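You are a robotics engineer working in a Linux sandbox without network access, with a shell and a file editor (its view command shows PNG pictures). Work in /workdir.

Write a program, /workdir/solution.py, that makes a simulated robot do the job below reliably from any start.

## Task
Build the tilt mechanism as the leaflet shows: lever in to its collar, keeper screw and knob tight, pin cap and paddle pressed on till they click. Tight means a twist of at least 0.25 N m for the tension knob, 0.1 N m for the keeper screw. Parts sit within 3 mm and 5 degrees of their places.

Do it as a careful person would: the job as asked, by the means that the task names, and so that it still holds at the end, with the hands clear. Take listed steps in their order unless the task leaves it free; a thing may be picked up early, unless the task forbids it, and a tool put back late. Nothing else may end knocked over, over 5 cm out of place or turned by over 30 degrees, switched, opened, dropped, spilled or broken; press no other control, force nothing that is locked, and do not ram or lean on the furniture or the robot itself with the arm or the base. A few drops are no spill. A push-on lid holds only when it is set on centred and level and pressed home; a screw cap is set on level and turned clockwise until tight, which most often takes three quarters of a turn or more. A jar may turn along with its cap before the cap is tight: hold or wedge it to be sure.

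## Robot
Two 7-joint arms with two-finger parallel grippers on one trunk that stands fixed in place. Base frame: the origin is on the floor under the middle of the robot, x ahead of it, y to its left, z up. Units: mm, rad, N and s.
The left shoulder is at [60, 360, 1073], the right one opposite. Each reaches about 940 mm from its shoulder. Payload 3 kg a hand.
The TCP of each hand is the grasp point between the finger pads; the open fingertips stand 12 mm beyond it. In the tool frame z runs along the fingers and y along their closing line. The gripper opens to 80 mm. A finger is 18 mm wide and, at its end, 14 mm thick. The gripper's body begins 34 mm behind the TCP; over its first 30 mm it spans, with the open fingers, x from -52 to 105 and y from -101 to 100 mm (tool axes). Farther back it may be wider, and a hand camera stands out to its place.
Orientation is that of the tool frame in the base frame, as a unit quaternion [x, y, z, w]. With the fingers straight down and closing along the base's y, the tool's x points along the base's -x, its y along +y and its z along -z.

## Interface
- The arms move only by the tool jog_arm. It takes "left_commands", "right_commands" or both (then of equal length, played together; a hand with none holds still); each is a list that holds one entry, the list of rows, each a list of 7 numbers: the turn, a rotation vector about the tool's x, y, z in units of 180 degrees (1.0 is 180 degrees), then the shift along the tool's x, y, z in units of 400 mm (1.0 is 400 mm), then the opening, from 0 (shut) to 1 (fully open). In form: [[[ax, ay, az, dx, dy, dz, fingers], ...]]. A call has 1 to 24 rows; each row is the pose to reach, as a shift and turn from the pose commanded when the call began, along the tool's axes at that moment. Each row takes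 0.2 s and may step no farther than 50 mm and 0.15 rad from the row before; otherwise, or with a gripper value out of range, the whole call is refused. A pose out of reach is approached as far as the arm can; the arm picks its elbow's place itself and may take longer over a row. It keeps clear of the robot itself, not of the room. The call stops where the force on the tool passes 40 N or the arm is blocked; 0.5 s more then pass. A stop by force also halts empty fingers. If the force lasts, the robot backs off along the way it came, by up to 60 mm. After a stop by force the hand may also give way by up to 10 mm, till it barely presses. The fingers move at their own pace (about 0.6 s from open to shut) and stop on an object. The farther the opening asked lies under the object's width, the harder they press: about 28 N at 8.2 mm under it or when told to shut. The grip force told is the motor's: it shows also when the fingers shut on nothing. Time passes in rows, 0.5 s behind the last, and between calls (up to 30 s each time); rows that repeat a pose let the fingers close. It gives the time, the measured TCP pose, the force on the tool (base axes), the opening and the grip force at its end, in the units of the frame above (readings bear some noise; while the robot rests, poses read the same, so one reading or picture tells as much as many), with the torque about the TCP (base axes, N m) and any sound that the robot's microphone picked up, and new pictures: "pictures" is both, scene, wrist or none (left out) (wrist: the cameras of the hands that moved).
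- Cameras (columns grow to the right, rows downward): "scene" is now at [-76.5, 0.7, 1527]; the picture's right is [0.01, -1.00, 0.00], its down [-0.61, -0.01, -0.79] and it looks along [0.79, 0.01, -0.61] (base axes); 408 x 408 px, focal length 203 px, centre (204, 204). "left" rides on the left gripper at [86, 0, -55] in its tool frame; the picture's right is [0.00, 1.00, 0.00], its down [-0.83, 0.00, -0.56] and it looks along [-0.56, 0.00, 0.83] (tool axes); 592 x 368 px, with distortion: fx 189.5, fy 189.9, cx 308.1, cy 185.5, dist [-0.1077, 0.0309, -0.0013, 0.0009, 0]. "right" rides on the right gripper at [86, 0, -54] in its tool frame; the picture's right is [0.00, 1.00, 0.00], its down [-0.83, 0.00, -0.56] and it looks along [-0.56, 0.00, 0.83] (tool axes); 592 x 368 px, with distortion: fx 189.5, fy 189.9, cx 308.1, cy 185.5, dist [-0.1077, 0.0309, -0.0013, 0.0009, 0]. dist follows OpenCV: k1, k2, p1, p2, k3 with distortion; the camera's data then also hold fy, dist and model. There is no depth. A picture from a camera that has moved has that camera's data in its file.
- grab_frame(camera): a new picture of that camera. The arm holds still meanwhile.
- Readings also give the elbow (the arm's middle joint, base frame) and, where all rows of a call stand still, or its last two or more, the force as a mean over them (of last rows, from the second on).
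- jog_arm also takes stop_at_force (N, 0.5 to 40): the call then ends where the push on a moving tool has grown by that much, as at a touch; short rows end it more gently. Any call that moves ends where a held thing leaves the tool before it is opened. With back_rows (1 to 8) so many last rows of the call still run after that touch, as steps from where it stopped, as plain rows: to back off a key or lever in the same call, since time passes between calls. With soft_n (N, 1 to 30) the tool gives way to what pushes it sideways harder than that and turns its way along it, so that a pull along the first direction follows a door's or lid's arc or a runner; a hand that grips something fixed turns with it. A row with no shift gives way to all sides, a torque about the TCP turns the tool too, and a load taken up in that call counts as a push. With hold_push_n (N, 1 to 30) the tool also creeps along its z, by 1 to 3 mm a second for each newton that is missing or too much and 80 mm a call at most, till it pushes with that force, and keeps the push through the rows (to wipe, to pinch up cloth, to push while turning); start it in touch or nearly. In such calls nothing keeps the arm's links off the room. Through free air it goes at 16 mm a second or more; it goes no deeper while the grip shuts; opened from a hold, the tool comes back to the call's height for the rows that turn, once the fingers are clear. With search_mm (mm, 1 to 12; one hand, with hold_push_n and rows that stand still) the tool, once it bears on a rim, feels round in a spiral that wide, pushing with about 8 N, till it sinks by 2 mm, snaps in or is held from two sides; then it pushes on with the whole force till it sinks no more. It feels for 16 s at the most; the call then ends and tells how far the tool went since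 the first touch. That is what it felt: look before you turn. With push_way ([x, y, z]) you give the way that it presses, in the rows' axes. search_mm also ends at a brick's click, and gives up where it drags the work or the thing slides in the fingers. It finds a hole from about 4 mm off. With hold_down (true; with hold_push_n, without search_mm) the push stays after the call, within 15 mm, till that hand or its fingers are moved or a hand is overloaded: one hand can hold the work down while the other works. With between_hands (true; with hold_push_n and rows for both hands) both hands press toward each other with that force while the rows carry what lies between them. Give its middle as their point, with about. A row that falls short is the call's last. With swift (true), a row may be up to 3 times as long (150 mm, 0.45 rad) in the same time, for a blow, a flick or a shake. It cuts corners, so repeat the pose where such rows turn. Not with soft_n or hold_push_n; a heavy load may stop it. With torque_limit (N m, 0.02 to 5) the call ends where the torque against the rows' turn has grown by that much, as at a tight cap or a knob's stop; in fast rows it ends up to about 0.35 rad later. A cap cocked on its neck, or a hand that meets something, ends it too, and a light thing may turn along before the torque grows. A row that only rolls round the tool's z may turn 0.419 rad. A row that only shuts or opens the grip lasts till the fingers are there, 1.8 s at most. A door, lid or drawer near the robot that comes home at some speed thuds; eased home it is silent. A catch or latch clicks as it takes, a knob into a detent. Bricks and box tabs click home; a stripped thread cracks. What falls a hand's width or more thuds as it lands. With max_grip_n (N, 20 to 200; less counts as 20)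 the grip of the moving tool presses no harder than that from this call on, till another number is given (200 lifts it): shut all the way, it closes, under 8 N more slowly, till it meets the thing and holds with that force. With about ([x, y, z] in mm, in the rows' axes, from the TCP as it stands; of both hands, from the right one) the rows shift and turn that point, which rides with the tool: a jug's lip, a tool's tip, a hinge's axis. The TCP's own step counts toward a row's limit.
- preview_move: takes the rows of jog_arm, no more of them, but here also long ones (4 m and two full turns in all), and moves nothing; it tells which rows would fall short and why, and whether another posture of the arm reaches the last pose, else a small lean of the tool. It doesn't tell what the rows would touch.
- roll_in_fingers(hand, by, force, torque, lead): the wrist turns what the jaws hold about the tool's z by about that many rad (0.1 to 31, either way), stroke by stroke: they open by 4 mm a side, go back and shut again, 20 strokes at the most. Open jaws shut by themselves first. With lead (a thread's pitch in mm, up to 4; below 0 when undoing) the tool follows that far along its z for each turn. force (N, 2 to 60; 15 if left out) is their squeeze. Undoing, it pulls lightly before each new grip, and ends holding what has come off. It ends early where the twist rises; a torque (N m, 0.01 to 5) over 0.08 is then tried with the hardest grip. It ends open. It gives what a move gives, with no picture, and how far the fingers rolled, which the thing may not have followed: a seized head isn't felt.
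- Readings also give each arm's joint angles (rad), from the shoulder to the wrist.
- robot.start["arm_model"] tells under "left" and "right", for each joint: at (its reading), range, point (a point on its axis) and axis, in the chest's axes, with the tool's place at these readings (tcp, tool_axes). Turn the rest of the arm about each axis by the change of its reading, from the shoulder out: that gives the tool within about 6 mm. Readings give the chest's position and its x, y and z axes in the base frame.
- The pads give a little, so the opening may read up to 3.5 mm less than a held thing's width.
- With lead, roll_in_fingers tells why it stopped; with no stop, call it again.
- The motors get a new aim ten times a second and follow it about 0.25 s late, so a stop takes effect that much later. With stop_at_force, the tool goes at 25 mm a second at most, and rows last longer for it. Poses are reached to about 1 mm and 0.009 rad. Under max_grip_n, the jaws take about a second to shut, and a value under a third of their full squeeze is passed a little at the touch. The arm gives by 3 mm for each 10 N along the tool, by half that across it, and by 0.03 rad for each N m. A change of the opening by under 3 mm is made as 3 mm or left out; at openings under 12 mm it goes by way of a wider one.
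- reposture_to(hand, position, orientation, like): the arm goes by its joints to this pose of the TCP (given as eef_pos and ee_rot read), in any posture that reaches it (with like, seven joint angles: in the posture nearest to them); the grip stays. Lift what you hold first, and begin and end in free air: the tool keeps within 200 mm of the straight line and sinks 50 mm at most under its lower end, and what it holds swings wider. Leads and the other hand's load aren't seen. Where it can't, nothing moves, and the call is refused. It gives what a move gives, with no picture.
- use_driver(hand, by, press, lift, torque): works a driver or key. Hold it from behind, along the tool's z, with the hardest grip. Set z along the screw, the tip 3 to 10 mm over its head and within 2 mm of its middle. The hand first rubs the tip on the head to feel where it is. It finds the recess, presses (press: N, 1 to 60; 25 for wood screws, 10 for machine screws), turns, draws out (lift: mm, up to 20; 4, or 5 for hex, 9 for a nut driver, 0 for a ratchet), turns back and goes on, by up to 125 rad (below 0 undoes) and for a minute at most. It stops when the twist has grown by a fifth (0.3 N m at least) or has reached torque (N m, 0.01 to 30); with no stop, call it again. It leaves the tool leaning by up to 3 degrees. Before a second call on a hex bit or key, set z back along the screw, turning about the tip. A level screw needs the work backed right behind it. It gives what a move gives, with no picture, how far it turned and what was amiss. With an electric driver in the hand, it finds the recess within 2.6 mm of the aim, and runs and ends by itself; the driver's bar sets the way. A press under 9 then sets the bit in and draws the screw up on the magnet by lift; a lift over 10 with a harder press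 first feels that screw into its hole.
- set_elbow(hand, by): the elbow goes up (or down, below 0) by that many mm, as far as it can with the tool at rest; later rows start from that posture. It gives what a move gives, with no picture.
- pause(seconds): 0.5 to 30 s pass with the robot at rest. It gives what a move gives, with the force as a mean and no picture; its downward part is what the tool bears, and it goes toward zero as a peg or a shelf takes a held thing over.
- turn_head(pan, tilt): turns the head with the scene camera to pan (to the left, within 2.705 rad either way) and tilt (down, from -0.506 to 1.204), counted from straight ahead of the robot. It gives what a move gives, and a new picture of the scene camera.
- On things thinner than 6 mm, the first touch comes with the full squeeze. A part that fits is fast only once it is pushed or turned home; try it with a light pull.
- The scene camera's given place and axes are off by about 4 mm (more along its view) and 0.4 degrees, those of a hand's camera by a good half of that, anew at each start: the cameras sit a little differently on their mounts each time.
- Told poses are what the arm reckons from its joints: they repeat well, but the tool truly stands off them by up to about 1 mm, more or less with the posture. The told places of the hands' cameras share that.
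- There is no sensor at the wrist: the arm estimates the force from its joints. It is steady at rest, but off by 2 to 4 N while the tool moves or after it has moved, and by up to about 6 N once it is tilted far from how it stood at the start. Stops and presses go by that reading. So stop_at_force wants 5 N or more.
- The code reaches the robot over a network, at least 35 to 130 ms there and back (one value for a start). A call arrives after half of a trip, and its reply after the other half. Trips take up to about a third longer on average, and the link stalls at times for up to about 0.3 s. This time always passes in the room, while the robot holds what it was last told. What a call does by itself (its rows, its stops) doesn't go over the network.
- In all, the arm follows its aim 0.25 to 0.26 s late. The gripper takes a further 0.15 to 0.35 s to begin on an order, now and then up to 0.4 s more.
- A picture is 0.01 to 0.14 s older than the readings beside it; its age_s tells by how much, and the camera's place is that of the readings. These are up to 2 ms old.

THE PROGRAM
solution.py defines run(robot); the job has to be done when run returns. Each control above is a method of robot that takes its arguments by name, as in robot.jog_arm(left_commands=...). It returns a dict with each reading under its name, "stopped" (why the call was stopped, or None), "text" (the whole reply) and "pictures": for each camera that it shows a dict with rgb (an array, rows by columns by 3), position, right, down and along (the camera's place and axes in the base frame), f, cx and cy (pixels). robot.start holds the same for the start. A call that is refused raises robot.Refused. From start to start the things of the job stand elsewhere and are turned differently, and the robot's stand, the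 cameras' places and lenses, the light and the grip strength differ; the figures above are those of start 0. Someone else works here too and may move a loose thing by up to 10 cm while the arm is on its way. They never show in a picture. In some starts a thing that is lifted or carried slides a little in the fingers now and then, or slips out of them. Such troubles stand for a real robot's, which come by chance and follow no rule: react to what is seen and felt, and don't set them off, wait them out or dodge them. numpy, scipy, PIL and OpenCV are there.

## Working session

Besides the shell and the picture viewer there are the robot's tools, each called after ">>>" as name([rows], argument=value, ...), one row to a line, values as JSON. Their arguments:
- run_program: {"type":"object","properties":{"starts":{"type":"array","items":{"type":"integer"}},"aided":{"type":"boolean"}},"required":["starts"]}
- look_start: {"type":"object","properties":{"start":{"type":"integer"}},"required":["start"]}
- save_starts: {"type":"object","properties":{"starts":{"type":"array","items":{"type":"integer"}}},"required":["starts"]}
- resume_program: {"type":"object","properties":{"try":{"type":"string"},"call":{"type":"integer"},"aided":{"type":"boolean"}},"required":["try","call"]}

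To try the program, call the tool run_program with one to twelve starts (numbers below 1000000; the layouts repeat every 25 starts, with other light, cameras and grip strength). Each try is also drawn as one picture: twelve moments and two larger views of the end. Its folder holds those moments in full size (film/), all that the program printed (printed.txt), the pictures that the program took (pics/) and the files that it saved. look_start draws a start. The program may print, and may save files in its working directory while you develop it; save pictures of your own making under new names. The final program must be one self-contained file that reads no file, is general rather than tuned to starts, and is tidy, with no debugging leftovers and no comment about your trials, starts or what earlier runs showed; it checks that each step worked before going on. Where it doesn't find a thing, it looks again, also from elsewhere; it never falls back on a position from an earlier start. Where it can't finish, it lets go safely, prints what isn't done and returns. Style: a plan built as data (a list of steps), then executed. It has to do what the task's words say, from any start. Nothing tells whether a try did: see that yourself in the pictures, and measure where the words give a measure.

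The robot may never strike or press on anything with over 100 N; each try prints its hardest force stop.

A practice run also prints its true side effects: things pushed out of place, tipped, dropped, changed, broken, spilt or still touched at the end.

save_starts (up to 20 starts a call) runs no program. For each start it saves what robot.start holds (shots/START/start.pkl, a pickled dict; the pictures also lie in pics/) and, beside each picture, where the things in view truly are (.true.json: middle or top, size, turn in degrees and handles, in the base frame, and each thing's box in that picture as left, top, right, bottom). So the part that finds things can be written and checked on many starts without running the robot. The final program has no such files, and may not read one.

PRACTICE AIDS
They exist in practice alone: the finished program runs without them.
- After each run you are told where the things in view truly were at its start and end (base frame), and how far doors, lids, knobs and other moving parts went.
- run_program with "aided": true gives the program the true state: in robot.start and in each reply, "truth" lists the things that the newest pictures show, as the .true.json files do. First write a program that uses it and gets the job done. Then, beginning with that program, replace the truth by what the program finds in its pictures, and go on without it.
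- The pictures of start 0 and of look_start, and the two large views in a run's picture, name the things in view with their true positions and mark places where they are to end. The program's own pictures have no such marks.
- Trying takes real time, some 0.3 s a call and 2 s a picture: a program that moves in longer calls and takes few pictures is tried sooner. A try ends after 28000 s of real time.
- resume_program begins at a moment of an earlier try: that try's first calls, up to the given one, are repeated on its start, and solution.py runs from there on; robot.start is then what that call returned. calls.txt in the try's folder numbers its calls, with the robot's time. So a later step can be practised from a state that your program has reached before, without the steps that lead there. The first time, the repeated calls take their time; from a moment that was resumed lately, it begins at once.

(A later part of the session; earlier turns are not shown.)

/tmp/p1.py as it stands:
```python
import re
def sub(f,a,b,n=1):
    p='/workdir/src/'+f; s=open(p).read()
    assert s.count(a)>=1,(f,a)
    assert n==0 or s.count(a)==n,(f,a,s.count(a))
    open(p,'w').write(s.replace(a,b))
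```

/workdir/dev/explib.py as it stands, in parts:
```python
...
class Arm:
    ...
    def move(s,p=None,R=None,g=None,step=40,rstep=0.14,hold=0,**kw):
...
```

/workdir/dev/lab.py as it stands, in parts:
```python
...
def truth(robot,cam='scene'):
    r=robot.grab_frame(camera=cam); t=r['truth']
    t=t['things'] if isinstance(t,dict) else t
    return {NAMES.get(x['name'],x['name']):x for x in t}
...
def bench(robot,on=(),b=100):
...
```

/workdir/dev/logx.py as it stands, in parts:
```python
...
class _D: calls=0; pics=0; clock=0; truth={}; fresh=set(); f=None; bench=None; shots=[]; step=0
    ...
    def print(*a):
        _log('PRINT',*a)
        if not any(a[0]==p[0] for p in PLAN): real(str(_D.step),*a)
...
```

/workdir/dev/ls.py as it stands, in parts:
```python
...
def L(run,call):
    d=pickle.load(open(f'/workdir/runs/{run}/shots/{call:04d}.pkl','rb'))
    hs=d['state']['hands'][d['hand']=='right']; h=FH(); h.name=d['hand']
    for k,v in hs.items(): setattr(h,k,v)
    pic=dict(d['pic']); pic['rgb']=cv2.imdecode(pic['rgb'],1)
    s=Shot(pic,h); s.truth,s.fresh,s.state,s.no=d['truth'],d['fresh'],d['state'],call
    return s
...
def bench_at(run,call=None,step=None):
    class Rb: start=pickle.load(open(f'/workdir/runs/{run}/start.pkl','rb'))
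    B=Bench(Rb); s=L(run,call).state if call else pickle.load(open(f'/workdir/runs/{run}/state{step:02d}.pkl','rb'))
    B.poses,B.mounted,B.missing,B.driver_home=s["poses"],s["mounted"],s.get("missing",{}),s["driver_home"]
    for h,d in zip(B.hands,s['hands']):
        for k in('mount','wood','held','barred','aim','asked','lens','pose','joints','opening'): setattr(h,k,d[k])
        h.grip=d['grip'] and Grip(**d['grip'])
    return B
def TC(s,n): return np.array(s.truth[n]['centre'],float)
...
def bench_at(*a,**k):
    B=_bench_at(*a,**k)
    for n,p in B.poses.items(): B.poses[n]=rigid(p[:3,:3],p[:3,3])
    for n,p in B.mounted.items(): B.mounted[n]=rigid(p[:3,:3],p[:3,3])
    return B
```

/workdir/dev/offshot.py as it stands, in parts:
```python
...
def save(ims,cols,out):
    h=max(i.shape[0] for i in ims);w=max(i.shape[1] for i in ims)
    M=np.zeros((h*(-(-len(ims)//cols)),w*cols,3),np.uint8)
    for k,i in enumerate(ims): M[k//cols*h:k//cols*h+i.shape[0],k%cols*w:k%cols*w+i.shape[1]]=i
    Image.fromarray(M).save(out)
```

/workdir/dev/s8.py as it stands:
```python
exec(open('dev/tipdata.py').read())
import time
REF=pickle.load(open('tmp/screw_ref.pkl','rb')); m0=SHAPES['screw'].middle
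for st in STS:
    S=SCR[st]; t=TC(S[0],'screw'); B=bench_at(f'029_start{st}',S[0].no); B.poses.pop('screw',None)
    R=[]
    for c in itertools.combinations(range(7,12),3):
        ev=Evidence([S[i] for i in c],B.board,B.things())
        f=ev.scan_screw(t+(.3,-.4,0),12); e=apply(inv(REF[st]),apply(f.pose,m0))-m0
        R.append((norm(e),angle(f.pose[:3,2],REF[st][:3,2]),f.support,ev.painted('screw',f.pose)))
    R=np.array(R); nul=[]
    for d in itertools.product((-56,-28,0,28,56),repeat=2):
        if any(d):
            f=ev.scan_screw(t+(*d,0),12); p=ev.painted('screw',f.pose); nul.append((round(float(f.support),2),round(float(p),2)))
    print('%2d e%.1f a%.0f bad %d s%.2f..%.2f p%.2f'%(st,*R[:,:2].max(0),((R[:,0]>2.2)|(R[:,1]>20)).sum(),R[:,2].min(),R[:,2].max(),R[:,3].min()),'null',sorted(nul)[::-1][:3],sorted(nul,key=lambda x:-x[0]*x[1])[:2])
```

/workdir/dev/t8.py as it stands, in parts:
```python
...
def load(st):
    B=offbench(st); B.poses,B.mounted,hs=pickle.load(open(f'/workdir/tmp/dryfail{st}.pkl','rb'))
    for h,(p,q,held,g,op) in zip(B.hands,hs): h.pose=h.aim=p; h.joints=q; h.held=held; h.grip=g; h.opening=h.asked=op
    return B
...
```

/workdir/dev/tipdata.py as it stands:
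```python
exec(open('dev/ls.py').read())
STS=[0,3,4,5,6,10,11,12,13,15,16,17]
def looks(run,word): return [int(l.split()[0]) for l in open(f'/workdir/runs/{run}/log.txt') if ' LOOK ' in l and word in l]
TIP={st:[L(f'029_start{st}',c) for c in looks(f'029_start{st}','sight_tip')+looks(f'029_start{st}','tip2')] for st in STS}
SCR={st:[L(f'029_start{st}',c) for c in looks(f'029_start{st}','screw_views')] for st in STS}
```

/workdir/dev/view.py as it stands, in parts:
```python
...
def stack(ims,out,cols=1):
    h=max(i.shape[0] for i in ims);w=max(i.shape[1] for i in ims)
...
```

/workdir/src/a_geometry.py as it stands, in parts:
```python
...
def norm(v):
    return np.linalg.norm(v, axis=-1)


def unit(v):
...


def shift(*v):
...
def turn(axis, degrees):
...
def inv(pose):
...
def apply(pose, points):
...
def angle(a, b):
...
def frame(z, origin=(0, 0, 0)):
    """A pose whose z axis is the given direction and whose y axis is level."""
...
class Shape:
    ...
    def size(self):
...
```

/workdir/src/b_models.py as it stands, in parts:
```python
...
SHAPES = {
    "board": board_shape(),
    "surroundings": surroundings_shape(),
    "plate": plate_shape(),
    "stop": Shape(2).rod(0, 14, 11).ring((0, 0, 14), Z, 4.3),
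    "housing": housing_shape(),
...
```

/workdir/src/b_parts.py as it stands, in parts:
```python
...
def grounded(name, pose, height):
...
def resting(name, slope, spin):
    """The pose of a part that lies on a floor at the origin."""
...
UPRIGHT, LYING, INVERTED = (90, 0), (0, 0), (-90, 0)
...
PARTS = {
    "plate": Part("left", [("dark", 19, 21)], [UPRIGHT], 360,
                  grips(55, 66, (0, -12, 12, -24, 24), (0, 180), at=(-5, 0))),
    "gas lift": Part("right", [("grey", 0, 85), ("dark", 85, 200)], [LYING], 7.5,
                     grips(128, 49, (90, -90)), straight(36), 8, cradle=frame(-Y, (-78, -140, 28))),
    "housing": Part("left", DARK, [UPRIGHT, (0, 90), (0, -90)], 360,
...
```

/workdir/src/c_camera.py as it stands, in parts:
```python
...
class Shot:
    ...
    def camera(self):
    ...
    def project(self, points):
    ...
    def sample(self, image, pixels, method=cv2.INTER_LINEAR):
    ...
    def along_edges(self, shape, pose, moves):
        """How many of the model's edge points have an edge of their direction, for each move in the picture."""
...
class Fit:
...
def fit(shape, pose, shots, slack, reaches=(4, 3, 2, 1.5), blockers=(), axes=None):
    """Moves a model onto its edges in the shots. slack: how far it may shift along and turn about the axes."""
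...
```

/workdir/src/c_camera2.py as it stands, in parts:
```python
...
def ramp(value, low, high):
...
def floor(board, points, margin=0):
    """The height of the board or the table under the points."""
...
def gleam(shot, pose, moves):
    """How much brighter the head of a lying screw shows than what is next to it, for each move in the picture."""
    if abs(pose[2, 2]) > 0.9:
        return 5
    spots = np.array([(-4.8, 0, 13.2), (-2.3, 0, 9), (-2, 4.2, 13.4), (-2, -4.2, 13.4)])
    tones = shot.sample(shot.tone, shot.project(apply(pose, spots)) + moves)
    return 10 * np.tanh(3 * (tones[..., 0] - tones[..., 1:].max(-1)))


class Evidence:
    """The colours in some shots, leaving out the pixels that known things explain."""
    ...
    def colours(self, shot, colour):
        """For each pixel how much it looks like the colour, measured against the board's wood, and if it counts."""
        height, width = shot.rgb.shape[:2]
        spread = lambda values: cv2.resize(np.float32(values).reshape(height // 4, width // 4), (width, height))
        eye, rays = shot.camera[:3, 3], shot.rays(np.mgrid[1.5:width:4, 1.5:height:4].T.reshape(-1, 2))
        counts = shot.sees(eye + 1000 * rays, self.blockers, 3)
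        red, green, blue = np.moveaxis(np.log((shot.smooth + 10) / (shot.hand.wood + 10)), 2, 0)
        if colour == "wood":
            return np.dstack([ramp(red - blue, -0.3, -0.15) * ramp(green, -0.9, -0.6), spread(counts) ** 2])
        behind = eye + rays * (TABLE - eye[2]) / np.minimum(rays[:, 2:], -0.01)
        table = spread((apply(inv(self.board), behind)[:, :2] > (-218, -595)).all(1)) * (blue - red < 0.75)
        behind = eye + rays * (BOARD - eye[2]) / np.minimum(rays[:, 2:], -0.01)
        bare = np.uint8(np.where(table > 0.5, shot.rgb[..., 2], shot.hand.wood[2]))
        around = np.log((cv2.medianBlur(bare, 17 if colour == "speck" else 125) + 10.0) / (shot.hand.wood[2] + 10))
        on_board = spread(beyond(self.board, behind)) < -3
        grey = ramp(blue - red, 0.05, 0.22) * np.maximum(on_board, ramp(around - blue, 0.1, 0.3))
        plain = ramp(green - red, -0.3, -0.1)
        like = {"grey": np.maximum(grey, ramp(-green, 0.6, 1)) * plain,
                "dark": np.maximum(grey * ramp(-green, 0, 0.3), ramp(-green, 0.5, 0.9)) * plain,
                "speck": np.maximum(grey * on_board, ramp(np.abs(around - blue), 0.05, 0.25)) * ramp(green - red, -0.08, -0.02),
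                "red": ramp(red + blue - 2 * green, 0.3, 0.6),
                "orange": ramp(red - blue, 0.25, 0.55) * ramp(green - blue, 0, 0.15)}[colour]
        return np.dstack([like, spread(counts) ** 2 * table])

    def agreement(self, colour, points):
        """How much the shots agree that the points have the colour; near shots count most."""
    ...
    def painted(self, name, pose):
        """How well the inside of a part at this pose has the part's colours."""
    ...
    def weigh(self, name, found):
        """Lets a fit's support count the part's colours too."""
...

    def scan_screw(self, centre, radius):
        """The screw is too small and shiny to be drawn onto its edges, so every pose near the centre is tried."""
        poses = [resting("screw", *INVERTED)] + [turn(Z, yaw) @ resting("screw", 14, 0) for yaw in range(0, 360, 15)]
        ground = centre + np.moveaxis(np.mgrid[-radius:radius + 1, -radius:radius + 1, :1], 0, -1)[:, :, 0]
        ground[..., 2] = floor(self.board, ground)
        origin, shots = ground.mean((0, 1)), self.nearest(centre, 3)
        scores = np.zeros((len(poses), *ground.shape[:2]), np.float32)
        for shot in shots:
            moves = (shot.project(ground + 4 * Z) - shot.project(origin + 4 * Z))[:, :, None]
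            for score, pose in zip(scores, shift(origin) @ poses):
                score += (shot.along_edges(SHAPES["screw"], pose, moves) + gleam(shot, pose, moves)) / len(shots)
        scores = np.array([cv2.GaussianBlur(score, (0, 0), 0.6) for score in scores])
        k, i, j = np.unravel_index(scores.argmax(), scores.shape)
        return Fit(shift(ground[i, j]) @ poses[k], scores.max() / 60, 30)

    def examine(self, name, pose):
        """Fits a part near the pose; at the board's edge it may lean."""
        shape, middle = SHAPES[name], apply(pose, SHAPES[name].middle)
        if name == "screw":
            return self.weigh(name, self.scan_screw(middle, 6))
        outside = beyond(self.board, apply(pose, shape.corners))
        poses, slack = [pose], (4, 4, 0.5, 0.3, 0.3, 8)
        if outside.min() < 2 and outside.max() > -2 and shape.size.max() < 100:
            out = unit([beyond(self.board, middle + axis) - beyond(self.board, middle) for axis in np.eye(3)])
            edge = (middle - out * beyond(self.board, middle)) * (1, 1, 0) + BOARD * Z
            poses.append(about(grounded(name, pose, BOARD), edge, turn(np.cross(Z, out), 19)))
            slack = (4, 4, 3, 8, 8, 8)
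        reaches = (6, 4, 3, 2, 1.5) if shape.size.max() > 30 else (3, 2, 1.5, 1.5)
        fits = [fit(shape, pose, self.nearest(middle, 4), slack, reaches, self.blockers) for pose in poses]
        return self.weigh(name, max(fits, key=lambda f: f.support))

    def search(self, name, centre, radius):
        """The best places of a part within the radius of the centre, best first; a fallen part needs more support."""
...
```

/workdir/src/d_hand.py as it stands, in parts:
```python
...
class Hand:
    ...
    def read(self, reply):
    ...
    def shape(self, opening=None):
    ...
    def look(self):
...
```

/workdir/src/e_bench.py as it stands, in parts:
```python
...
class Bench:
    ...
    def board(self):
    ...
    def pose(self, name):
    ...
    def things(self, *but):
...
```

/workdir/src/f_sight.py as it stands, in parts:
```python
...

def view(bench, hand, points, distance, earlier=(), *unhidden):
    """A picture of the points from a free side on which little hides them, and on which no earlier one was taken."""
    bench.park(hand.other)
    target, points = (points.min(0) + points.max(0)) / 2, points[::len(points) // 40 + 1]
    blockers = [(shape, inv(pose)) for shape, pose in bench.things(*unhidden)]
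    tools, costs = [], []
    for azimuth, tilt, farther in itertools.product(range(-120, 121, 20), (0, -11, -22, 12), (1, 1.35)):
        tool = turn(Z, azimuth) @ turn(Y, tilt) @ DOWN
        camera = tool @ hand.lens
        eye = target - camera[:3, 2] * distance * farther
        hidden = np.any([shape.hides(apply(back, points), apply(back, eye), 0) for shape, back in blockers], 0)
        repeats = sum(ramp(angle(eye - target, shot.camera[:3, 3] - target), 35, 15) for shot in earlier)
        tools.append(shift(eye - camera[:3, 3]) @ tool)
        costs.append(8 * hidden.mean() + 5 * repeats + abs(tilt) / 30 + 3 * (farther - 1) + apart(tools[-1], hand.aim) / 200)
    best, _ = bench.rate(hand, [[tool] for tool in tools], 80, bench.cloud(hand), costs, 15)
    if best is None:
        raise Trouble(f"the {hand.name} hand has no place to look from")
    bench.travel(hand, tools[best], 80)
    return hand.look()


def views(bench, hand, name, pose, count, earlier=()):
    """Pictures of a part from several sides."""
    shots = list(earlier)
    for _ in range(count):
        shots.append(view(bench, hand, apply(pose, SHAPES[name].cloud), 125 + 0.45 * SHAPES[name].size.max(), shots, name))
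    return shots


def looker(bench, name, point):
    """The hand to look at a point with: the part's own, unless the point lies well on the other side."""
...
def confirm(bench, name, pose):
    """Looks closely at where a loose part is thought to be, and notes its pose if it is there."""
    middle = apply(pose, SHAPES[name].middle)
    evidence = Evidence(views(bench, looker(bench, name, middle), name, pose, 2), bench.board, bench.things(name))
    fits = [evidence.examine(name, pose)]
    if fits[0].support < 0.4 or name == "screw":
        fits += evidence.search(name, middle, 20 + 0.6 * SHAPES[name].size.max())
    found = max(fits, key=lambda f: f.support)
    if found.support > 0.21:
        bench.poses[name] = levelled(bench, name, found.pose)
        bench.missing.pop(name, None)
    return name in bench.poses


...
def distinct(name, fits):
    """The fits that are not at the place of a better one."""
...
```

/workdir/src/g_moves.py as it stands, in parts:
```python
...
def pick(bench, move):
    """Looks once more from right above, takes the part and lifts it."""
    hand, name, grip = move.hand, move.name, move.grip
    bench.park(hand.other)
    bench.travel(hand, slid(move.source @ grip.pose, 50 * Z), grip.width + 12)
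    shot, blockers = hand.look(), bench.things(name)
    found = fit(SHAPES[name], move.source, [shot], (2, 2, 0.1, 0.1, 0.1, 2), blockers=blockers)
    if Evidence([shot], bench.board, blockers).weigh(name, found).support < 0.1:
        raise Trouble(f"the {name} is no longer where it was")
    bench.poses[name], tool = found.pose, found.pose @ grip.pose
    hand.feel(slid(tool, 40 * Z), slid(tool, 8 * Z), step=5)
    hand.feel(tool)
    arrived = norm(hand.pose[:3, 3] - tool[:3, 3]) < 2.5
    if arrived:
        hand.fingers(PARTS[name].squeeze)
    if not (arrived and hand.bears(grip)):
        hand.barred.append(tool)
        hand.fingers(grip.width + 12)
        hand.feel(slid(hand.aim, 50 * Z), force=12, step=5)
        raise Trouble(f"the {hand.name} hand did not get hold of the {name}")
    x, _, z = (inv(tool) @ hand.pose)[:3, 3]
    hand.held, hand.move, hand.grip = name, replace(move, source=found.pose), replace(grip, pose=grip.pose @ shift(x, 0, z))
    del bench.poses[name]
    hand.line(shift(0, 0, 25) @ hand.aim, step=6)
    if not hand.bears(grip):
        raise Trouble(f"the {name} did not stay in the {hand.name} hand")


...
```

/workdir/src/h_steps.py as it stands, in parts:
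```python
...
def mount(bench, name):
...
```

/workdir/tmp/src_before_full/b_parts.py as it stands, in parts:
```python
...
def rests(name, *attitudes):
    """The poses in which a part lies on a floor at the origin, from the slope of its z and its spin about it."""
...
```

View /workdir/tmp/a.png

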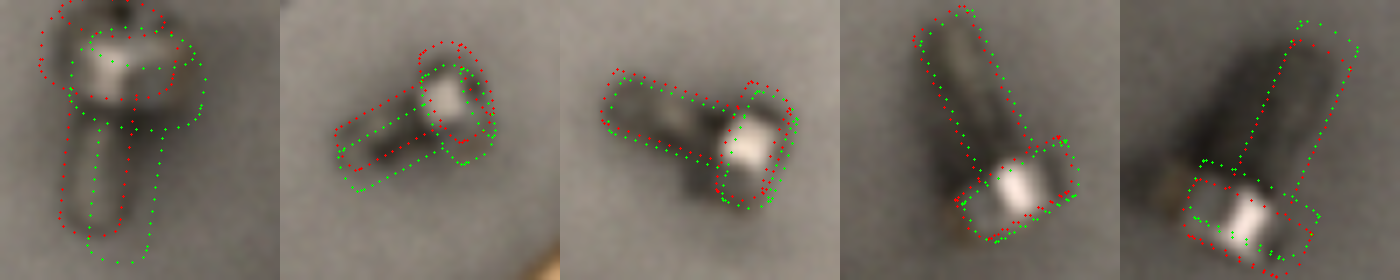

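```bash
cd /workdir; for s in 0 3 4 5 6 10 11 12 13 15 16 17; do echo "$s: $(grep MOUNT runs/029_start$s/log.txt | tail -4 | sed 's/.*MOUNT//; s/ tilt.*//' | tr '\n' '|')"; done | cut -c1-300
```

```text
0:  left [-1.69, 3.5, -2.93, -0.15, -0.11, -0.24] | right [0.73, 0.81, -0.81, 0.04, -0.01, 0.02] | right [0.87, 0.76, -0.75, -0.0, -0.06, 0.04] err[1.0, 1.5, -0.6] dyaw 0.1| left [-2.7, 3.72, -3.02, -0.01, 0.35, -0.34] err[-0.5, 1.4, -1.6] dyaw 0.5|
3:  left [0.59, -0.41, -1.08, 0.07, -0.05, -0.08] | right [1.96, -0.45, -0.58, -0.04, 0.14, 0.16] | right [1.28, -0.23, -0.66, 0.11, 0.45, 0.04] err[-0.3, 0.5, -1.0] dyaw -0.4| left [0.97, -0.56, -1.05, -0.01, -0.21, -0.0] err[0.1, -0.8, -1.0] dyaw -0.7|
4:  left [2.12, 0.44, 6.11, 0.08, 0.16, 0.19] | right [0.2, 1.68, 0.16, -0.08, -0.02, 0.16] | right [-0.44, 1.58, 0.24, -0.15, 0.27, 0.03] err[0.5, -0.1, -0.9] dyaw 0.6| left [2.11, 0.53, 6.03, 0.15, 0.19, 0.27] err[-0.3, -0.2, -1.0] dyaw 0.4|
5:  left [0.34, 0.1, -1.78, 0.0, 0.02, -0.08] | right [0.28, 0.32, -2.12, 0.05, -0.03, -0.24] | right [-0.02, 0.55, -2.23, 0.21, 0.11, -0.28] err[-0.2, 0.3, -0.2] dyaw -0.4| left [-0.84, -0.07, -1.7, -0.1, 0.54, -0.26] err[0.7, 1.0, -1.5] dyaw -0.2|
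6:  left [2.12, 0.17, 0.42, 0.06, -0.03, -0.07] | right [-1.54, -1.07, 1.03, -0.0, -0.16, -0.05] | right [-2.22, -1.04, 1.02, 0.03, 0.16, -0.13] err[-0.1, -0.2, -1.6] dyaw 0.0| left [2.36, 0.69, 0.15, 0.39, -0.13, -0.0] err[-0.9, -1.1, -0.8] dyaw -0.2|
10:  left [-0.55, -0.69, -2.59, 0.05, -0.14, -0.19] | right [0.71, 3.02, 2.34, -0.09, 0.09, 0.06] | right [0.18, 3.38, 2.21, 0.14, 0.35, -0.04] err[-1.6, 1.3, -1.2] dyaw 0.1| left [-1.01, -0.65, -2.59, 0.07, 0.07, -0.23] err[0.1, -1.1, -0.3] dyaw -0.2|
11:  left [0.47, 0.66, -5.29, -0.11, 0.04, -0.08] | right [0.68, 0.94, -1.46, -0.03, 0.07, -0.0] | right [0.18, 1.05, -1.54, 0.06, 0.28, -0.1] err[-0.4, -0.5, -1.0] dyaw -0.2| left [0.65, 0.62, -5.29, -0.13, -0.03, -0.02] err[0.4, 0.1, -0.5] dyaw 0.2|
12:  left [-0.06, 2.04, -6.69, -0.1, 0.02, -0.02] | right [-0.62, 0.29, 0.61, -0.02, -0.07, -0.1] | right [-0.93, 0.65, 0.47, 0.2, 0.08, -0.16] err[-0.6, -0.1, -0.5] dyaw 0.4| left [0.13, 2.14, -6.77, -0.03, -0.06, -0.0] err[-0.4, -1.3, -1.1] dyaw 0.1|
13:  left [0.09, -1.41, -0.27, 0.01, 0.02, -0.05] | right [2.23, 0.71, -1.59, -0.05, 0.08, 0.06] | right [2.45, 1.14, -1.77, 0.21, -0.02, 0.08] err[-1.0, -0.4, -1.1] dyaw 0.0| left [-0.39, -1.97, -0.02, -0.32, 0.24, -0.11] err[0.4, 0.1, -0.7] dyaw 0.2|
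15:  left [-2.09, 0.42, -2.63, 0.0, -0.05, -0.02] | right [-3.9, 0.36, 1.36, -0.04, -0.16, 0.03] | right [-5.06, 0.29, 1.44, -0.09, 0.39, -0.11] err[-0.2, 0.6, -1.7] dyaw 0.6| left [-2.23, 1.06, -2.93, 0.4, 0.01, -0.01] err[-1.2, -0.4, -1.1] dyaw 0.1|
16:  left [0.36, 1.31, 2.76, -0.08, -0.02, 0.09] | right [-0.03, 0.98, -3.42, -0.07, -0.16, -0.3] | right [-1.19, 1.02, -3.42, -0.03, 0.34, -0.49] err[0.6, 0.9, -0.3] dyaw 0.1| left [-0.11, 1.72, 2.51, 0.24, 0.22, 0.07] err[-0.1, 0.2, -1.1] dyaw 0.1|
17:  left [3.65, 1.04, 0.63, -0.03, 0.12, -0.05] | right [-0.45, 1.46, -7.06, -0.16, -0.07, -0.19] | right [-1.54, 1.77, -7.82, 0.14, 0.27, -0.29] err[-0.6, 0.1, -0.5] dyaw 0.0| left [3.51, 1.22, 0.53, 0.09, 0.19, -0.05] err[0.0, -0.9, -0.6] dyaw -0.1|
```

```bash
cd /workdir; export OMP_NUM_THREADS=1; cat > dev/s11.py <<'E'
exec(open('dev/tipdata.py').read())
from scipy.optimize import least_squares
REF=pickle.load(open('tmp/screw_ref.pkl','rb')); m0=SHAPES['screw'].middle
g=np.arange(-6,6.1,.25); mv=np.stack(np.meshgrid(g,g,indexing='ij'),-1)[:,:,None]
for st in STS:
    S=SCR[st]; ref=REF[st]; c=apply(ref,m0); obs=[]
    for s in S:
        sc=s.along_edges(SHAPES['screw'],ref,mv)+gleam(s,ref,mv)*.5; sc=cv2.GaussianBlur(np.float32(sc),(0,0),2)
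        i,j=np.unravel_index(sc.argmax(),sc.shape); obs.append(s.project(c)+(g[i],g[j]))
    h=S[0].hand; m=h.mount.copy()
    def res(x):
        out=[]
        for s,o in zip(S,obs): s.hand.mount=m+np.r_[x[3:6],0,0,0]; out.append(s.project(c+x[:3])-o)
        return np.r_[np.ravel(out),x[3:6]*(.05,.05,.3)]
    r=least_squares(res,np.zeros(6),loss='soft_l1',f_scale=.5)
    print(st,'mount',m,'screw shift',r.x[:3],'-> err vs truth',c+r.x[:3]-TC(S[0],'screw'),'mount corr',r.x[3:],'rms %.2f -> %.2f'%(np.sqrt((res(np.zeros(6))[:-3]**2).mean()),np.sqrt((r.fun[:-3]**2).mean())))
E
python3 dev/s11.py
```

```text
0 mount [ 0.9  0.8 -0.7 -0.  -0.1  0. ] screw shift [ 0.1 -0.1  1.5] -> err vs truth [ 1.  -0.3  1.8] mount corr [0.1 0.9 0.1] rms 0.90 -> 0.78
3 mount [ 1.3 -0.2 -0.7  0.1  0.5  0. ] screw shift [-0.3  0.5  2.4] -> err vs truth [-0.4 -0.1  2.6] mount corr [ 0.2  0.6 -0.3] rms 1.04 -> 0.74
4 mount [-0.4  1.6  0.2 -0.1  0.3  0. ] screw shift [-0.4 -0.3 -1.1] -> err vs truth [ 0.1 -0.2 -1.2] mount corr [ 0.3 -1.1 -0.1] rms 1.36 -> 1.16
5 mount [-0.   0.6 -2.2  0.2  0.1 -0.3] screw shift [-0.4 -0.   0.2] -> err vs truth [ 0.2 -0.6  0.6] mount corr [-0.5  0.  -0.1] rms 0.70 -> 0.33
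6 mount [-2.2 -1.   1.   0.   0.2 -0.1] screw shift [0.  0.3 1.1] -> err vs truth [-0.7  0.5  1.3] mount corr [ 0.5  0.8 -0. ] rms 0.96 -> 0.62
10 mount [ 0.2  3.4  2.2  0.1  0.4 -0. ] screw shift [ 0.1  0.2 -1.1] -> err vs truth [-1.7  0.7 -0.8] mount corr [ 0.2 -1.   1. ] rms 0.78 -> 0.55
11 mount [ 0.2  1.1 -1.5  0.1  0.3 -0.1] screw shift [-0.3 -0.2 -0.3] -> err vs truth [-0.1 -0.6 -0.1] mount corr [-0.6 -0.6  0.1] rms 0.93 -> 0.57
12 mount [-0.9  0.7  0.5  0.2  0.1 -0.2] screw shift [-0.2  0.5  0.3] -> err vs truth [-2.  -0.1  0.7] mount corr [ 0.4 -0.1  0.1] rms 0.80 -> 0.54
13 mount [ 2.5  1.1 -1.8  0.2 -0.   0.1] screw shift [ 0.2 -0.   0.8] -> err vs truth [-0.8 -0.2  1. ] mount corr [-0.9  0.3 -0. ] rms 1.64 -> 1.37
15 mount [-5.1  0.3  1.4 -0.1  0.4 -0.1] screw shift [-0.2  1.4 -0.6] -> err vs truth [-1.4  1.  -0.5] mount corr [ 1.2 -0.   1.3] rms 1.82 -> 0.88
16 mount [-1.2  1.  -3.4 -0.   0.3 -0.5] screw shift [-0.6  0.9  0.8] -> err vs truth [-0.4  0.8  1. ] mount corr [1.  0.1 0.9] rms 1.37 -> 0.58
17 mount [-1.5  1.8 -7.8  0.1  0.3 -0.3] screw shift [-0.9  0.1 -1.4] -> err vs truth [-0.6  0.6 -1.6] mount corr [ 0.5 -1.6  1.9] rms 1.47 -> 1.23
```

```bash
cd /workdir; export OMP_NUM_THREADS=1; cat > /tmp/e1.py <<'E'
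exec(open('/tmp/p1.py').read())
sub('c_camera2.py','''                score += (shot.along_edges(SHAPES["screw"], pose, moves) + gleam(shot, pose, moves)) / len(shots)
        scores = np.array([cv2.GaussianBlur(score, (0, 0), 0.6) for score in scores])
''','''                own = np.float32(shot.along_edges(SHAPES["screw"], pose, moves) + gleam(shot, pose, moves))
                score += cv2.GaussianBlur(own + cv2.dilate(own, None), (0, 0), 0.6) / 2 / len(shots)
''')
E
python3 /tmp/e1.py; time python3 dev/s8.py
```

```text
 0 e1.0 a2 bad 0 s0.38..0.50 p0.65 null [(0.21, 0.03), (0.19, 0.46), (0.19, 0.04)] [(0.19, 0.46), (0.15, 0.53)]
 3 e1.3 a1 bad 0 s0.43..0.51 p0.51 null [(0.21, 0.0), (0.21, 0.0), (0.2, 0.01)] [(0.15, 0.51), (0.14, 0.48)]
 4 e1.7 a0 bad 0 s0.32..0.41 p0.21 null [(0.29, 0.0), (0.23, 0.0), (0.21, 0.04)] [(0.15, 0.59), (0.14, 0.49)]
 5 e1.4 a4 bad 0 s0.47..0.60 p0.90 null [(0.37, 0.01), (0.26, 0.15), (0.26, 0.0)] [(0.26, 0.15), (0.11, 0.24)]
 6 e1.0 a14 bad 0 s0.38..0.43 p0.49 null [(0.24, 0.0), (0.2, 0.0), (0.19, 0.01)] [(0.13, 0.32), (0.13, 0.26)]
10 e0.2 a1 bad 0 s0.45..0.53 p0.68 null [(0.19, 0.0), (0.18, 0.09), (0.18, 0.0)] [(0.14, 0.5), (0.15, 0.43)]
11 e1.3 a11 bad 0 s0.40..0.46 p0.86 null [(0.2, 0.0), (0.17, 0.45), (0.17, 0.03)] [(0.17, 0.45), (0.13, 0.4)]
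12 e0.9 a2 bad 0 s0.32..0.34 p0.52 null [(0.24, 0.0), (0.2, 0.0), (0.2, 0.0)] [(0.14, 0.47), (0.13, 0.36)]
13 e1.1 a3 bad 0 s0.43..0.53 p0.90 null [(0.18, 0.01), (0.16, 0.2), (0.16, 0.0)] [(0.13, 0.28), (0.13, 0.26)]
15 e5.5 a104 bad 1 s0.30..0.40 p0.51 null [(0.2, 0.0), (0.19, 0.0), (0.19, 0.0)] [(0.15, 0.48), (0.14, 0.27)]
16 e1.1 a3 bad 0 s0.40..0.50 p0.63 null [(0.23, 0.0), (0.2, 0.12), (0.19, 0.0)] [(0.14, 0.6), (0.16, 0.44)]
17 e1.3 a0 bad 0 s0.36..0.41 p0.33 null [(0.28, 0.0), (0.24, 0.0), (0.22, 0.0)] [(0.18, 0.42), (0.15, 0.49)]
real	1m11.606s
user	1m9.330s
sys	0m1.553s
```

```bash
cd /workdir; export OMP_NUM_THREADS=1; cat > /tmp/e1.py <<'E'
exec(open('/tmp/p1.py').read())
sub('c_camera2.py','''    def scan_screw(self, centre, radius):
        """The screw is too small and shiny to be drawn onto its edges, so every pose near the centre is tried."""
        poses = [resting("screw", *INVERTED)] + [turn(Z, yaw) @ resting("screw", 14, 0) for yaw in range(0, 360, 15)]
        ground''','''    def scan_screw(self, centre, radius, poses):
        """The screw is too small and shiny to be drawn onto its edges, so its poses are tried all around the centre."""
        ground''')
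sub('c_camera2.py','''        return Fit(shift(ground[i, j]) @ poses[k], scores.max() / 60, 30)
''','''        best = shift(ground[i, j]) @ poses[k]
        return Fit(best, scores.max() / 60 * ramp(self.painted("screw", best), 0, 0.25), 0)

    def refit(self, name, pose):
        """Fits a part that should be very near the pose."""
        middle = apply(pose, SHAPES[name].middle)
        if name == "screw":
            return self.scan_screw(middle, 3, [grounded(name, shift(-middle) @ pose, 0)])
        return self.weigh(name, fit(SHAPES[name], pose, self.shots, (2, 2, 0.1, 0.1, 0.1, 2), blockers=self.blockers))
''')
sub('c_camera2.py','''            return self.weigh(name, self.scan_screw(middle, 6))
''','''            lying = [turn(Z, yaw) @ resting(name, *PARTS[name].rests[0]) for yaw in range(0, 360, 15)]
            return self.scan_screw(middle, 8, lying + [resting(name, *INVERTED)])
''')
sub('c_camera2.py','''shot.project(apply(pose, spots)) + moves)''','''shot.project(apply(frame(pose[:3, 2], pose[:3, 3]), spots)) + moves)''')
sub('g_moves.py','''    shot, blockers = hand.look(), bench.things(name)
    found = fit(SHAPES[name], move.source, [shot], (2, 2, 0.1, 0.1, 0.1, 2), blockers=blockers)
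    if Evidence([shot], bench.board, blockers).weigh(name, found).support < 0.1:
''','''    found = Evidence([hand.look()], bench.board, bench.things(name)).refit(name, move.source)
    if found.support < 0.1:
''')
sub('f_sight.py','''def view(bench, hand, points, distance, earlier=(), *unhidden):
    """A picture of the points from a free side on which little hides them, and on which no earlier one was taken."""
''','''def view(bench, hand, points, distance, earlier=(), *unhidden, steep=False):
    """A picture of the points from a free side on which little hides them, and on which no earlier one was taken."""
''')
sub('f_sight.py','(0, -11, -22, 12), (1, 1.35)):','(0, -11, -22, 12), (1, 1.17, 1.35)):')
sub('f_sight.py','''        eye = target - camera[:3, 2] * distance * farther
''','''        eye = target - unit(camera[:3, 2] - 0.45 * steep * camera[:3, 1]) * distance * farther
''')
sub('f_sight.py','''ramp(angle(eye - target, shot.camera[:3, 3] - target), 35, 15)''','''ramp(angle(camera[:3, 2], shot.camera[:3, 2]), 35, 15)''')
sub('f_sight.py','''    """Pictures of a part from several sides."""
    shots = list(earlier)
    for _ in range(count):
        shots.append(view(bench, hand, apply(pose, SHAPES[name].cloud), 125 + 0.45 * SHAPES[name].size.max(), shots, name))
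''','''    """Pictures of a part from several sides; the loose screw shows best from close above."""
    shots, steep = list(earlier), name == "screw" and name not in bench.mounted
    distance = 105 if steep else 125 + 0.45 * SHAPES[name].size.max()
    for _ in range(count):
        shots.append(view(bench, hand, apply(pose, SHAPES[name].cloud), distance, shots, name, steep=steep))
''')
sub('f_sight.py','''    evidence = Evidence(views(bench, looker(bench, name, middle), name, pose, 2), bench.board, bench.things(name))
    fits = [evidence.examine(name, pose)]
    if fits[0].support < 0.4 or name == "screw":
''','''    shots = views(bench, looker(bench, name, middle), name, pose, 3 if name == "screw" else 2)
    evidence = Evidence(shots, bench.board, bench.things(name))
    fits = [evidence.examine(name, pose)]
    if fits[0].support < 0.4:
''')
E
python3 /tmp/e1.py; cat dev/t4.py; ls runs | tr '\n' ' '
```

```text
exec(open('dev/off.py').read()); exec(open('dev/offshot.py').read()); exec(open('dev/surv.py').read())
import sys
np.set_printoptions(precision=1)
for st in map(int,sys.argv[1:]):
    B,shots,T=loadsurvey(st); t0=time.time()
    for h in B.hands: find_pads(h,[s for s in shots if s.hand is h][:3])
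    B.poses['board']=B.poses['surroundings']=bp=find_board(shots).pose
    g=apply(bp,np.array([(x,y,0) for x in range(-160,161,10) for y in range(-430,431,10)]))
    for h in B.hands: h.wood=np.median(np.vstack([s.sample(s.smooth,s.project(g[s.sees(g)])) for s in shots if s.hand is h]),0)
    line=''
    for n in PARTS:
        sh=SHAPES[n]; ev=Evidence(shots,bp,B.things()); out=ev.search(n,bp[:3,3],999); f=out[0]; B.poses[n]=f.pose
        m=apply(f.pose,sh.middle); x=T.get(n)
        other=[o for o in out[1:] if norm(apply(o.pose,sh.middle)-m)>8 or angle(o.pose[:3,2],f.pose[:3,2])>60 or (n in('plate','housing','keeper') and angle(o.pose[:3,0],f.pose[:3,0])>30)]
        e=m-x['centre'] if x else m
        ye=(heading(f.pose)-heading(tpose(n,x))+180)%360-180 if n in('plate','housing','keeper') else 0
        te=angle(f.pose[:3,2],Z)-x['tilt'] if x and n!='screwdriver' else 0
        bad=norm(e)>4.5 or abs(ye)>3 or abs(te)>6
        line+='%s %d/%d '%(n[:4],100*f.support,100*other[0].support if other else 0)
        if bad: print('  !!',st,n,e,'yaw %.1f tilt %.0f sup %.2f paint %.2f'%(ye,te,f.support,ev.painted(n,f.pose)),x and x['centre'],x and x['tilt'])
    print(st,line,'%.0fs'%(time.time()-t0))
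002_start1 003_start0 004_start0 005_start19 006_start19 007_start19 008_start19 009_start19 010_start19 011_start19 012_start19 013_start19 014_start19 015_start19 016_start19 017_start19 018_start19 019_start19 020_start19 021_start19 022_start19 023_start19 024_start19 025_start19 026_start0 026_start1 026_start10 026_start11 026_start2 026_start3 026_start4 026_start5 026_start6 026_start7 026_start8 026_start9 027_start11 027_start19 027_start6 028_start1 028_start11 028_start19 028_start2 028_start3 028_start6 029_start0 029_start10 029_start11 029_start12 029_start13 029_start15 029_start16 029_start17 029_start3 029_start4 029_start5 029_start6 
```

```bash
cd /workdir; export OMP_NUM_THREADS=1; cat > dev/s12.py <<'E'
exec(open('dev/ls.py').read())
m0=SHAPES['screw'].middle
for run in sys.argv[1:]:
    cs=[int(l.split()[0]) for l in open(f'runs/{run}/log.txt') if ' LOOK ' in l and l.strip().endswith('survey')][:10]
    B=bench_at(run,step=1); shots=[L(run,c) for c in cs]
    for s in shots: h=getattr(B,s.hand.name); s.hand.mount,s.hand.wood=h.mount,h.wood
    B.poses.pop('screw',None); t0=time.process_time()
    fits=distinct('screw',Evidence(shots,B.board,B.things()).search('screw',B.board[:3,3],999))
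    tr=shots[-1].truth.get('screw'); t=np.array(tr['centre']) if tr else np.zeros(3)
    print(run,apply(inv(B.board),t)[:2],' | '.join('%.2f %s'%(f.support,'OK %.1f'%norm(apply(f.pose,m0)-t) if norm(apply(f.pose,m0)-t)<10 else apply(inv(B.board),apply(f.pose,m0))[:2].round()) for f in fits[:4]),'cpu %.1f'%(time.process_time()-t0))
E
(python3 dev/s12.py 029_start{0,3,4,5,6,10} 028_start{1,2} & python3 dev/s12.py 029_start{11,12,13,15,16,17} 028_start{19,3,6}; wait)
```

```text
029_start0 [-134.7 -462.2] 0.27 OK 2.4 | 0.19 [-226.  -72.] | 0.17 [-221. -391.] | 0.16 [-221.  -24.] cpu 3.6
029_start3 [-206.  -218.3] 0.30 OK 0.5 | 0.22 [ -31. -417.] | 0.17 [-219. -294.] | 0.17 [-220.  -76.] cpu 3.4
029_start4 [  -1. -461.] 0.38 OK 0.9 | 0.26 [ -56. -414.] | 0.21 [-148. -407.] | 0.15 [ -45. -454.] cpu 3.4
029_start5 [-147.1 -344.9] 0.51 OK 0.7 | 0.19 [  70. -256.] | 0.16 [-216. -553.] | 0.13 [  78. -324.] cpu 3.3
029_start6 [-182.7 -328.6] 0.31 OK 2.3 | 0.25 [  31. -150.] | 0.18 [-222.  360.] | 0.17 [-220. -337.] cpu 3.4
029_start10 [-187.7 -256.5] 0.40 OK 1.8 | 0.26 [  -8. -421.] | 0.20 [-220.  331.] | 0.18 [-220. -127.] cpu 3.4
028_start1 [ -85.1 -429.9] 0.43 OK 0.7 | 0.20 [-210. -473.] | 0.20 [-219. -273.] | 0.19 [-211. -444.] cpu 3.3
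028_start2 [-160.3 -431.8] 0.42 OK 0.3 | 0.36 [  76. -345.] | 0.25 [-36. -83.] | 0.22 [-151. -406.] cpu 3.4
029_start11 [ -56.3 -442.6] 0.41 OK 1.1 | 0.18 [-222.  447.] | 0.17 [-217.  129.] | 0.17 [-220.  334.] cpu 3.5
029_start12 [-178.4 -402.5] 0.31 OK 2.3 | 0.23 [ -77. -393.] | 0.19 [-221.  407.] | 0.18 [-220.  117.] cpu 3.6
029_start13 [ -70.4 -414.3] 0.44 OK 1.3 | 0.30 [  57. -402.] | 0.25 [  71. -253.] | 0.20 [-220.  366.] cpu 3.5
029_start15 [-194.4 -268.1] 0.21 [-219. -363.] | 0.17 [-222. -285.] | 0.17 [-219. -254.] | 0.17 [-217. -329.] cpu 3.1
029_start16 [-185.8 -197.1] 0.38 OK 0.8 | 0.18 [-218. -307.] | 0.17 [-216. -368.] | 0.17 [-217. -254.] cpu 3.2
029_start17 [-184.4 -175.1] 0.18 [-219. -288.] | 0.18 [-219. -325.] | 0.18 [-220. -385.] | 0.17 [-222. -352.] cpu 3.2
028_start19 [  37.8 -439.9] 0.27 OK 4.0 | 0.17 [-220. -373.] | 0.17 [-219. -394.] | 0.17 [-220.  301.] cpu 3.4
028_start3 [-205.9 -218.2] 0.27 OK 1.4 | 0.18 [-214. -531.] | 0.17 [ -27. -425.] | 0.17 [-216. -266.] cpu 3.2
028_start6 [-182.8 -328.8] 0.33 OK 2.3 | 0.26 [  31. -151.] | 0.22 [  58. -152.] | 0.19 [-222.  360.] cpu 3.4
```

```bash
cd /workdir; export OMP_NUM_THREADS=1; cat > dev/s13.py <<'E'
exec(open('dev/ls.py').read())
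ims=[]
for run in sys.argv[1:]:
    cs=[int(l.split()[0]) for l in open(f'runs/{run}/log.txt') if ' LOOK ' in l and l.strip().endswith('survey')][:10]
    B=bench_at(run,step=1); shots=[L(run,c) for c in cs]
    for s in shots: h=getattr(B,s.hand.name); s.hand.mount,s.hand.wood=h.mount,h.wood
    B.poses.pop('screw',None); ev=Evidence(shots,B.board,B.things())
    g=apply(B.board,np.moveaxis(np.mgrid[195:-240:-1.5,100:-600:-1.5,:1],0,-1)[:,:,0]); g[...,2]=floor(B.board,g)+4
    a=np.dstack([np.uint8(255*ev.agreement('speck',g))]*3); s=shots[6]
    t=TC(shots[-1],'screw'); i,j=np.unravel_index(norm(g-t).argmin(),g.shape[:2]); cv2.circle(a,(int(j),int(i)),12,(255,0,0),1)
    ims.append(np.vstack([a,np.uint8(s.sample(s.rgb,s.project(g)))]))
Image.fromarray(np.hstack(ims)).save('tmp/a.png')
E
python3 dev/s13.py 029_start{15,17,0}
```

```text
(no output)
```

View /workdir/tmp/a.png

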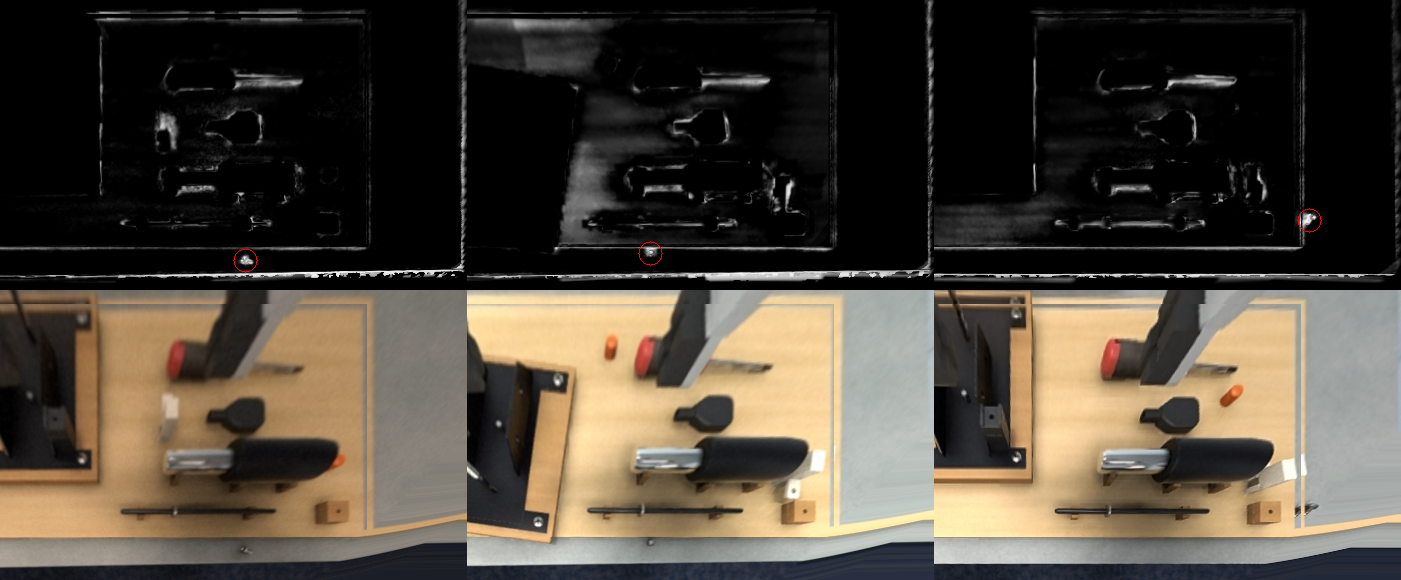

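```bash
cd /workdir; export OMP_NUM_THREADS=1; cat > /tmp/e1.py <<'E'
exec(open('/tmp/p1.py').read())
sub('c_camera2.py','''        bare = np.uint8(np.where(table > 0.5, shot.rgb[..., 2], shot.hand.wood[2]))
''','''        bare = np.uint8(np.where((table > 0.5) | (colour == "speck"), shot.rgb[..., 2], shot.hand.wood[2]))
''')
E
python3 /tmp/e1.py; (python3 dev/s12.py 029_start{0,3,4,5,6,10} 028_start{1,2} & python3 dev/s12.py 029_start{11,12,13,15,16,17} 028_start{19,3,6}; wait); python3 dev/s8.py | cut -c1-200
```

```text
029_start0 [-134.7 -462.2] 0.32 [151. 216.] | 0.28 OK 2.0 | 0.27 [  71. -252.] | 0.18 [  1. 312.] cpu 3.5
029_start3 [-206.  -218.3] 0.35 OK 0.4 | 0.23 [ -32. -418.] | 0.21 [  0. 304.] | 0.13 [ -63. -352.] cpu 3.6
029_start4 [  -1. -461.] 0.38 OK 0.9 | 0.26 [ -56. -414.] | 0.21 [-148. -407.] | 0.15 [ -45. -454.] cpu 3.3
029_start5 [-147.1 -344.9] 0.51 OK 0.7 | 0.26 [ -35. -406.] | 0.24 [-139. -302.] | 0.19 [  70. -256.] cpu 3.5
029_start6 [-182.7 -328.6] 0.31 OK 2.3 | 0.25 [  31. -150.] | 0.25 [-144. -407.] | 0.23 [  57. -159.] cpu 3.6
029_start10 [-187.7 -256.5] 0.40 OK 1.8 | 0.30 [  -8. -422.] | 0.22 [  70. -249.] | 0.18 [ -83. -218.] cpu 3.6
028_start1 [ -85.1 -429.9] 0.44 OK 0.5 | 0.24 [ -24. -349.] | 0.21 [-131. -406.] | 0.19 [-163. -451.] cpu 3.6
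028_start2 [-160.3 -431.8] 0.42 OK 0.3 | 0.36 [  76. -345.] | 0.25 [-36. -83.] | 0.22 [-151. -406.] cpu 3.6
029_start11 [ -56.3 -442.6] 0.41 OK 1.1 | 0.28 [ -10. -423.] | 0.24 [  18. -395.] | 0.19 [ -66. -344.] cpu 3.4
029_start12 [-178.4 -402.5] 0.31 OK 2.3 | 0.23 [ -77. -393.] | 0.21 [ -97. -385.] | 0.15 [-211.  218.] cpu 3.4
029_start13 [ -70.4 -414.3] 0.44 OK 1.3 | 0.34 [  60. -399.] | 0.25 [  71. -253.] | 0.22 [-69. 459.] cpu 3.4
029_start15 [-194.4 -268.1] 0.33 [  13. -150.] | 0.29 OK 2.0 | 0.22 [-86. 438.] | 0.22 [  11. -288.] cpu 3.4
029_start16 [-185.8 -197.1] 0.39 [  77. -345.] | 0.38 OK 0.8 | 0.27 [  16. -137.] | 0.26 [  2. 311.] cpu 3.5
029_start17 [-184.4 -175.1] 0.30 [  78. -347.] | 0.29 OK 1.5 | 0.27 [ 68. 247.] | 0.20 [-104. -379.] cpu 3.5
028_start19 [  37.8 -439.9] 0.27 OK 4.0 | 0.25 [-135.  280.] | 0.20 [-150. -407.] | 0.20 [-168. -453.] cpu 3.5
028_start3 [-205.9 -218.2] 0.34 OK 0.8 | 0.26 [-136. -303.] | 0.23 [ -35. -420.] | 0.13 [  74. -329.] cpu 3.6
028_start6 [-182.8 -328.8] 0.33 OK 2.3 | 0.33 [  57. -158.] | 0.26 [  31. -151.] | 0.24 [-145. -407.] cpu 3.7Traceback (most recent call last):
  File "/workdir/dev/s8.py", line 9, in <module>
    f=ev.scan_screw(t+(.3,-.4,0),12); e=apply(inv(REF[st]),apply(f.pose,m0))-m0
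TypeError: Evidence.scan_screw() missing 1 required positional argument: 'poses'
```

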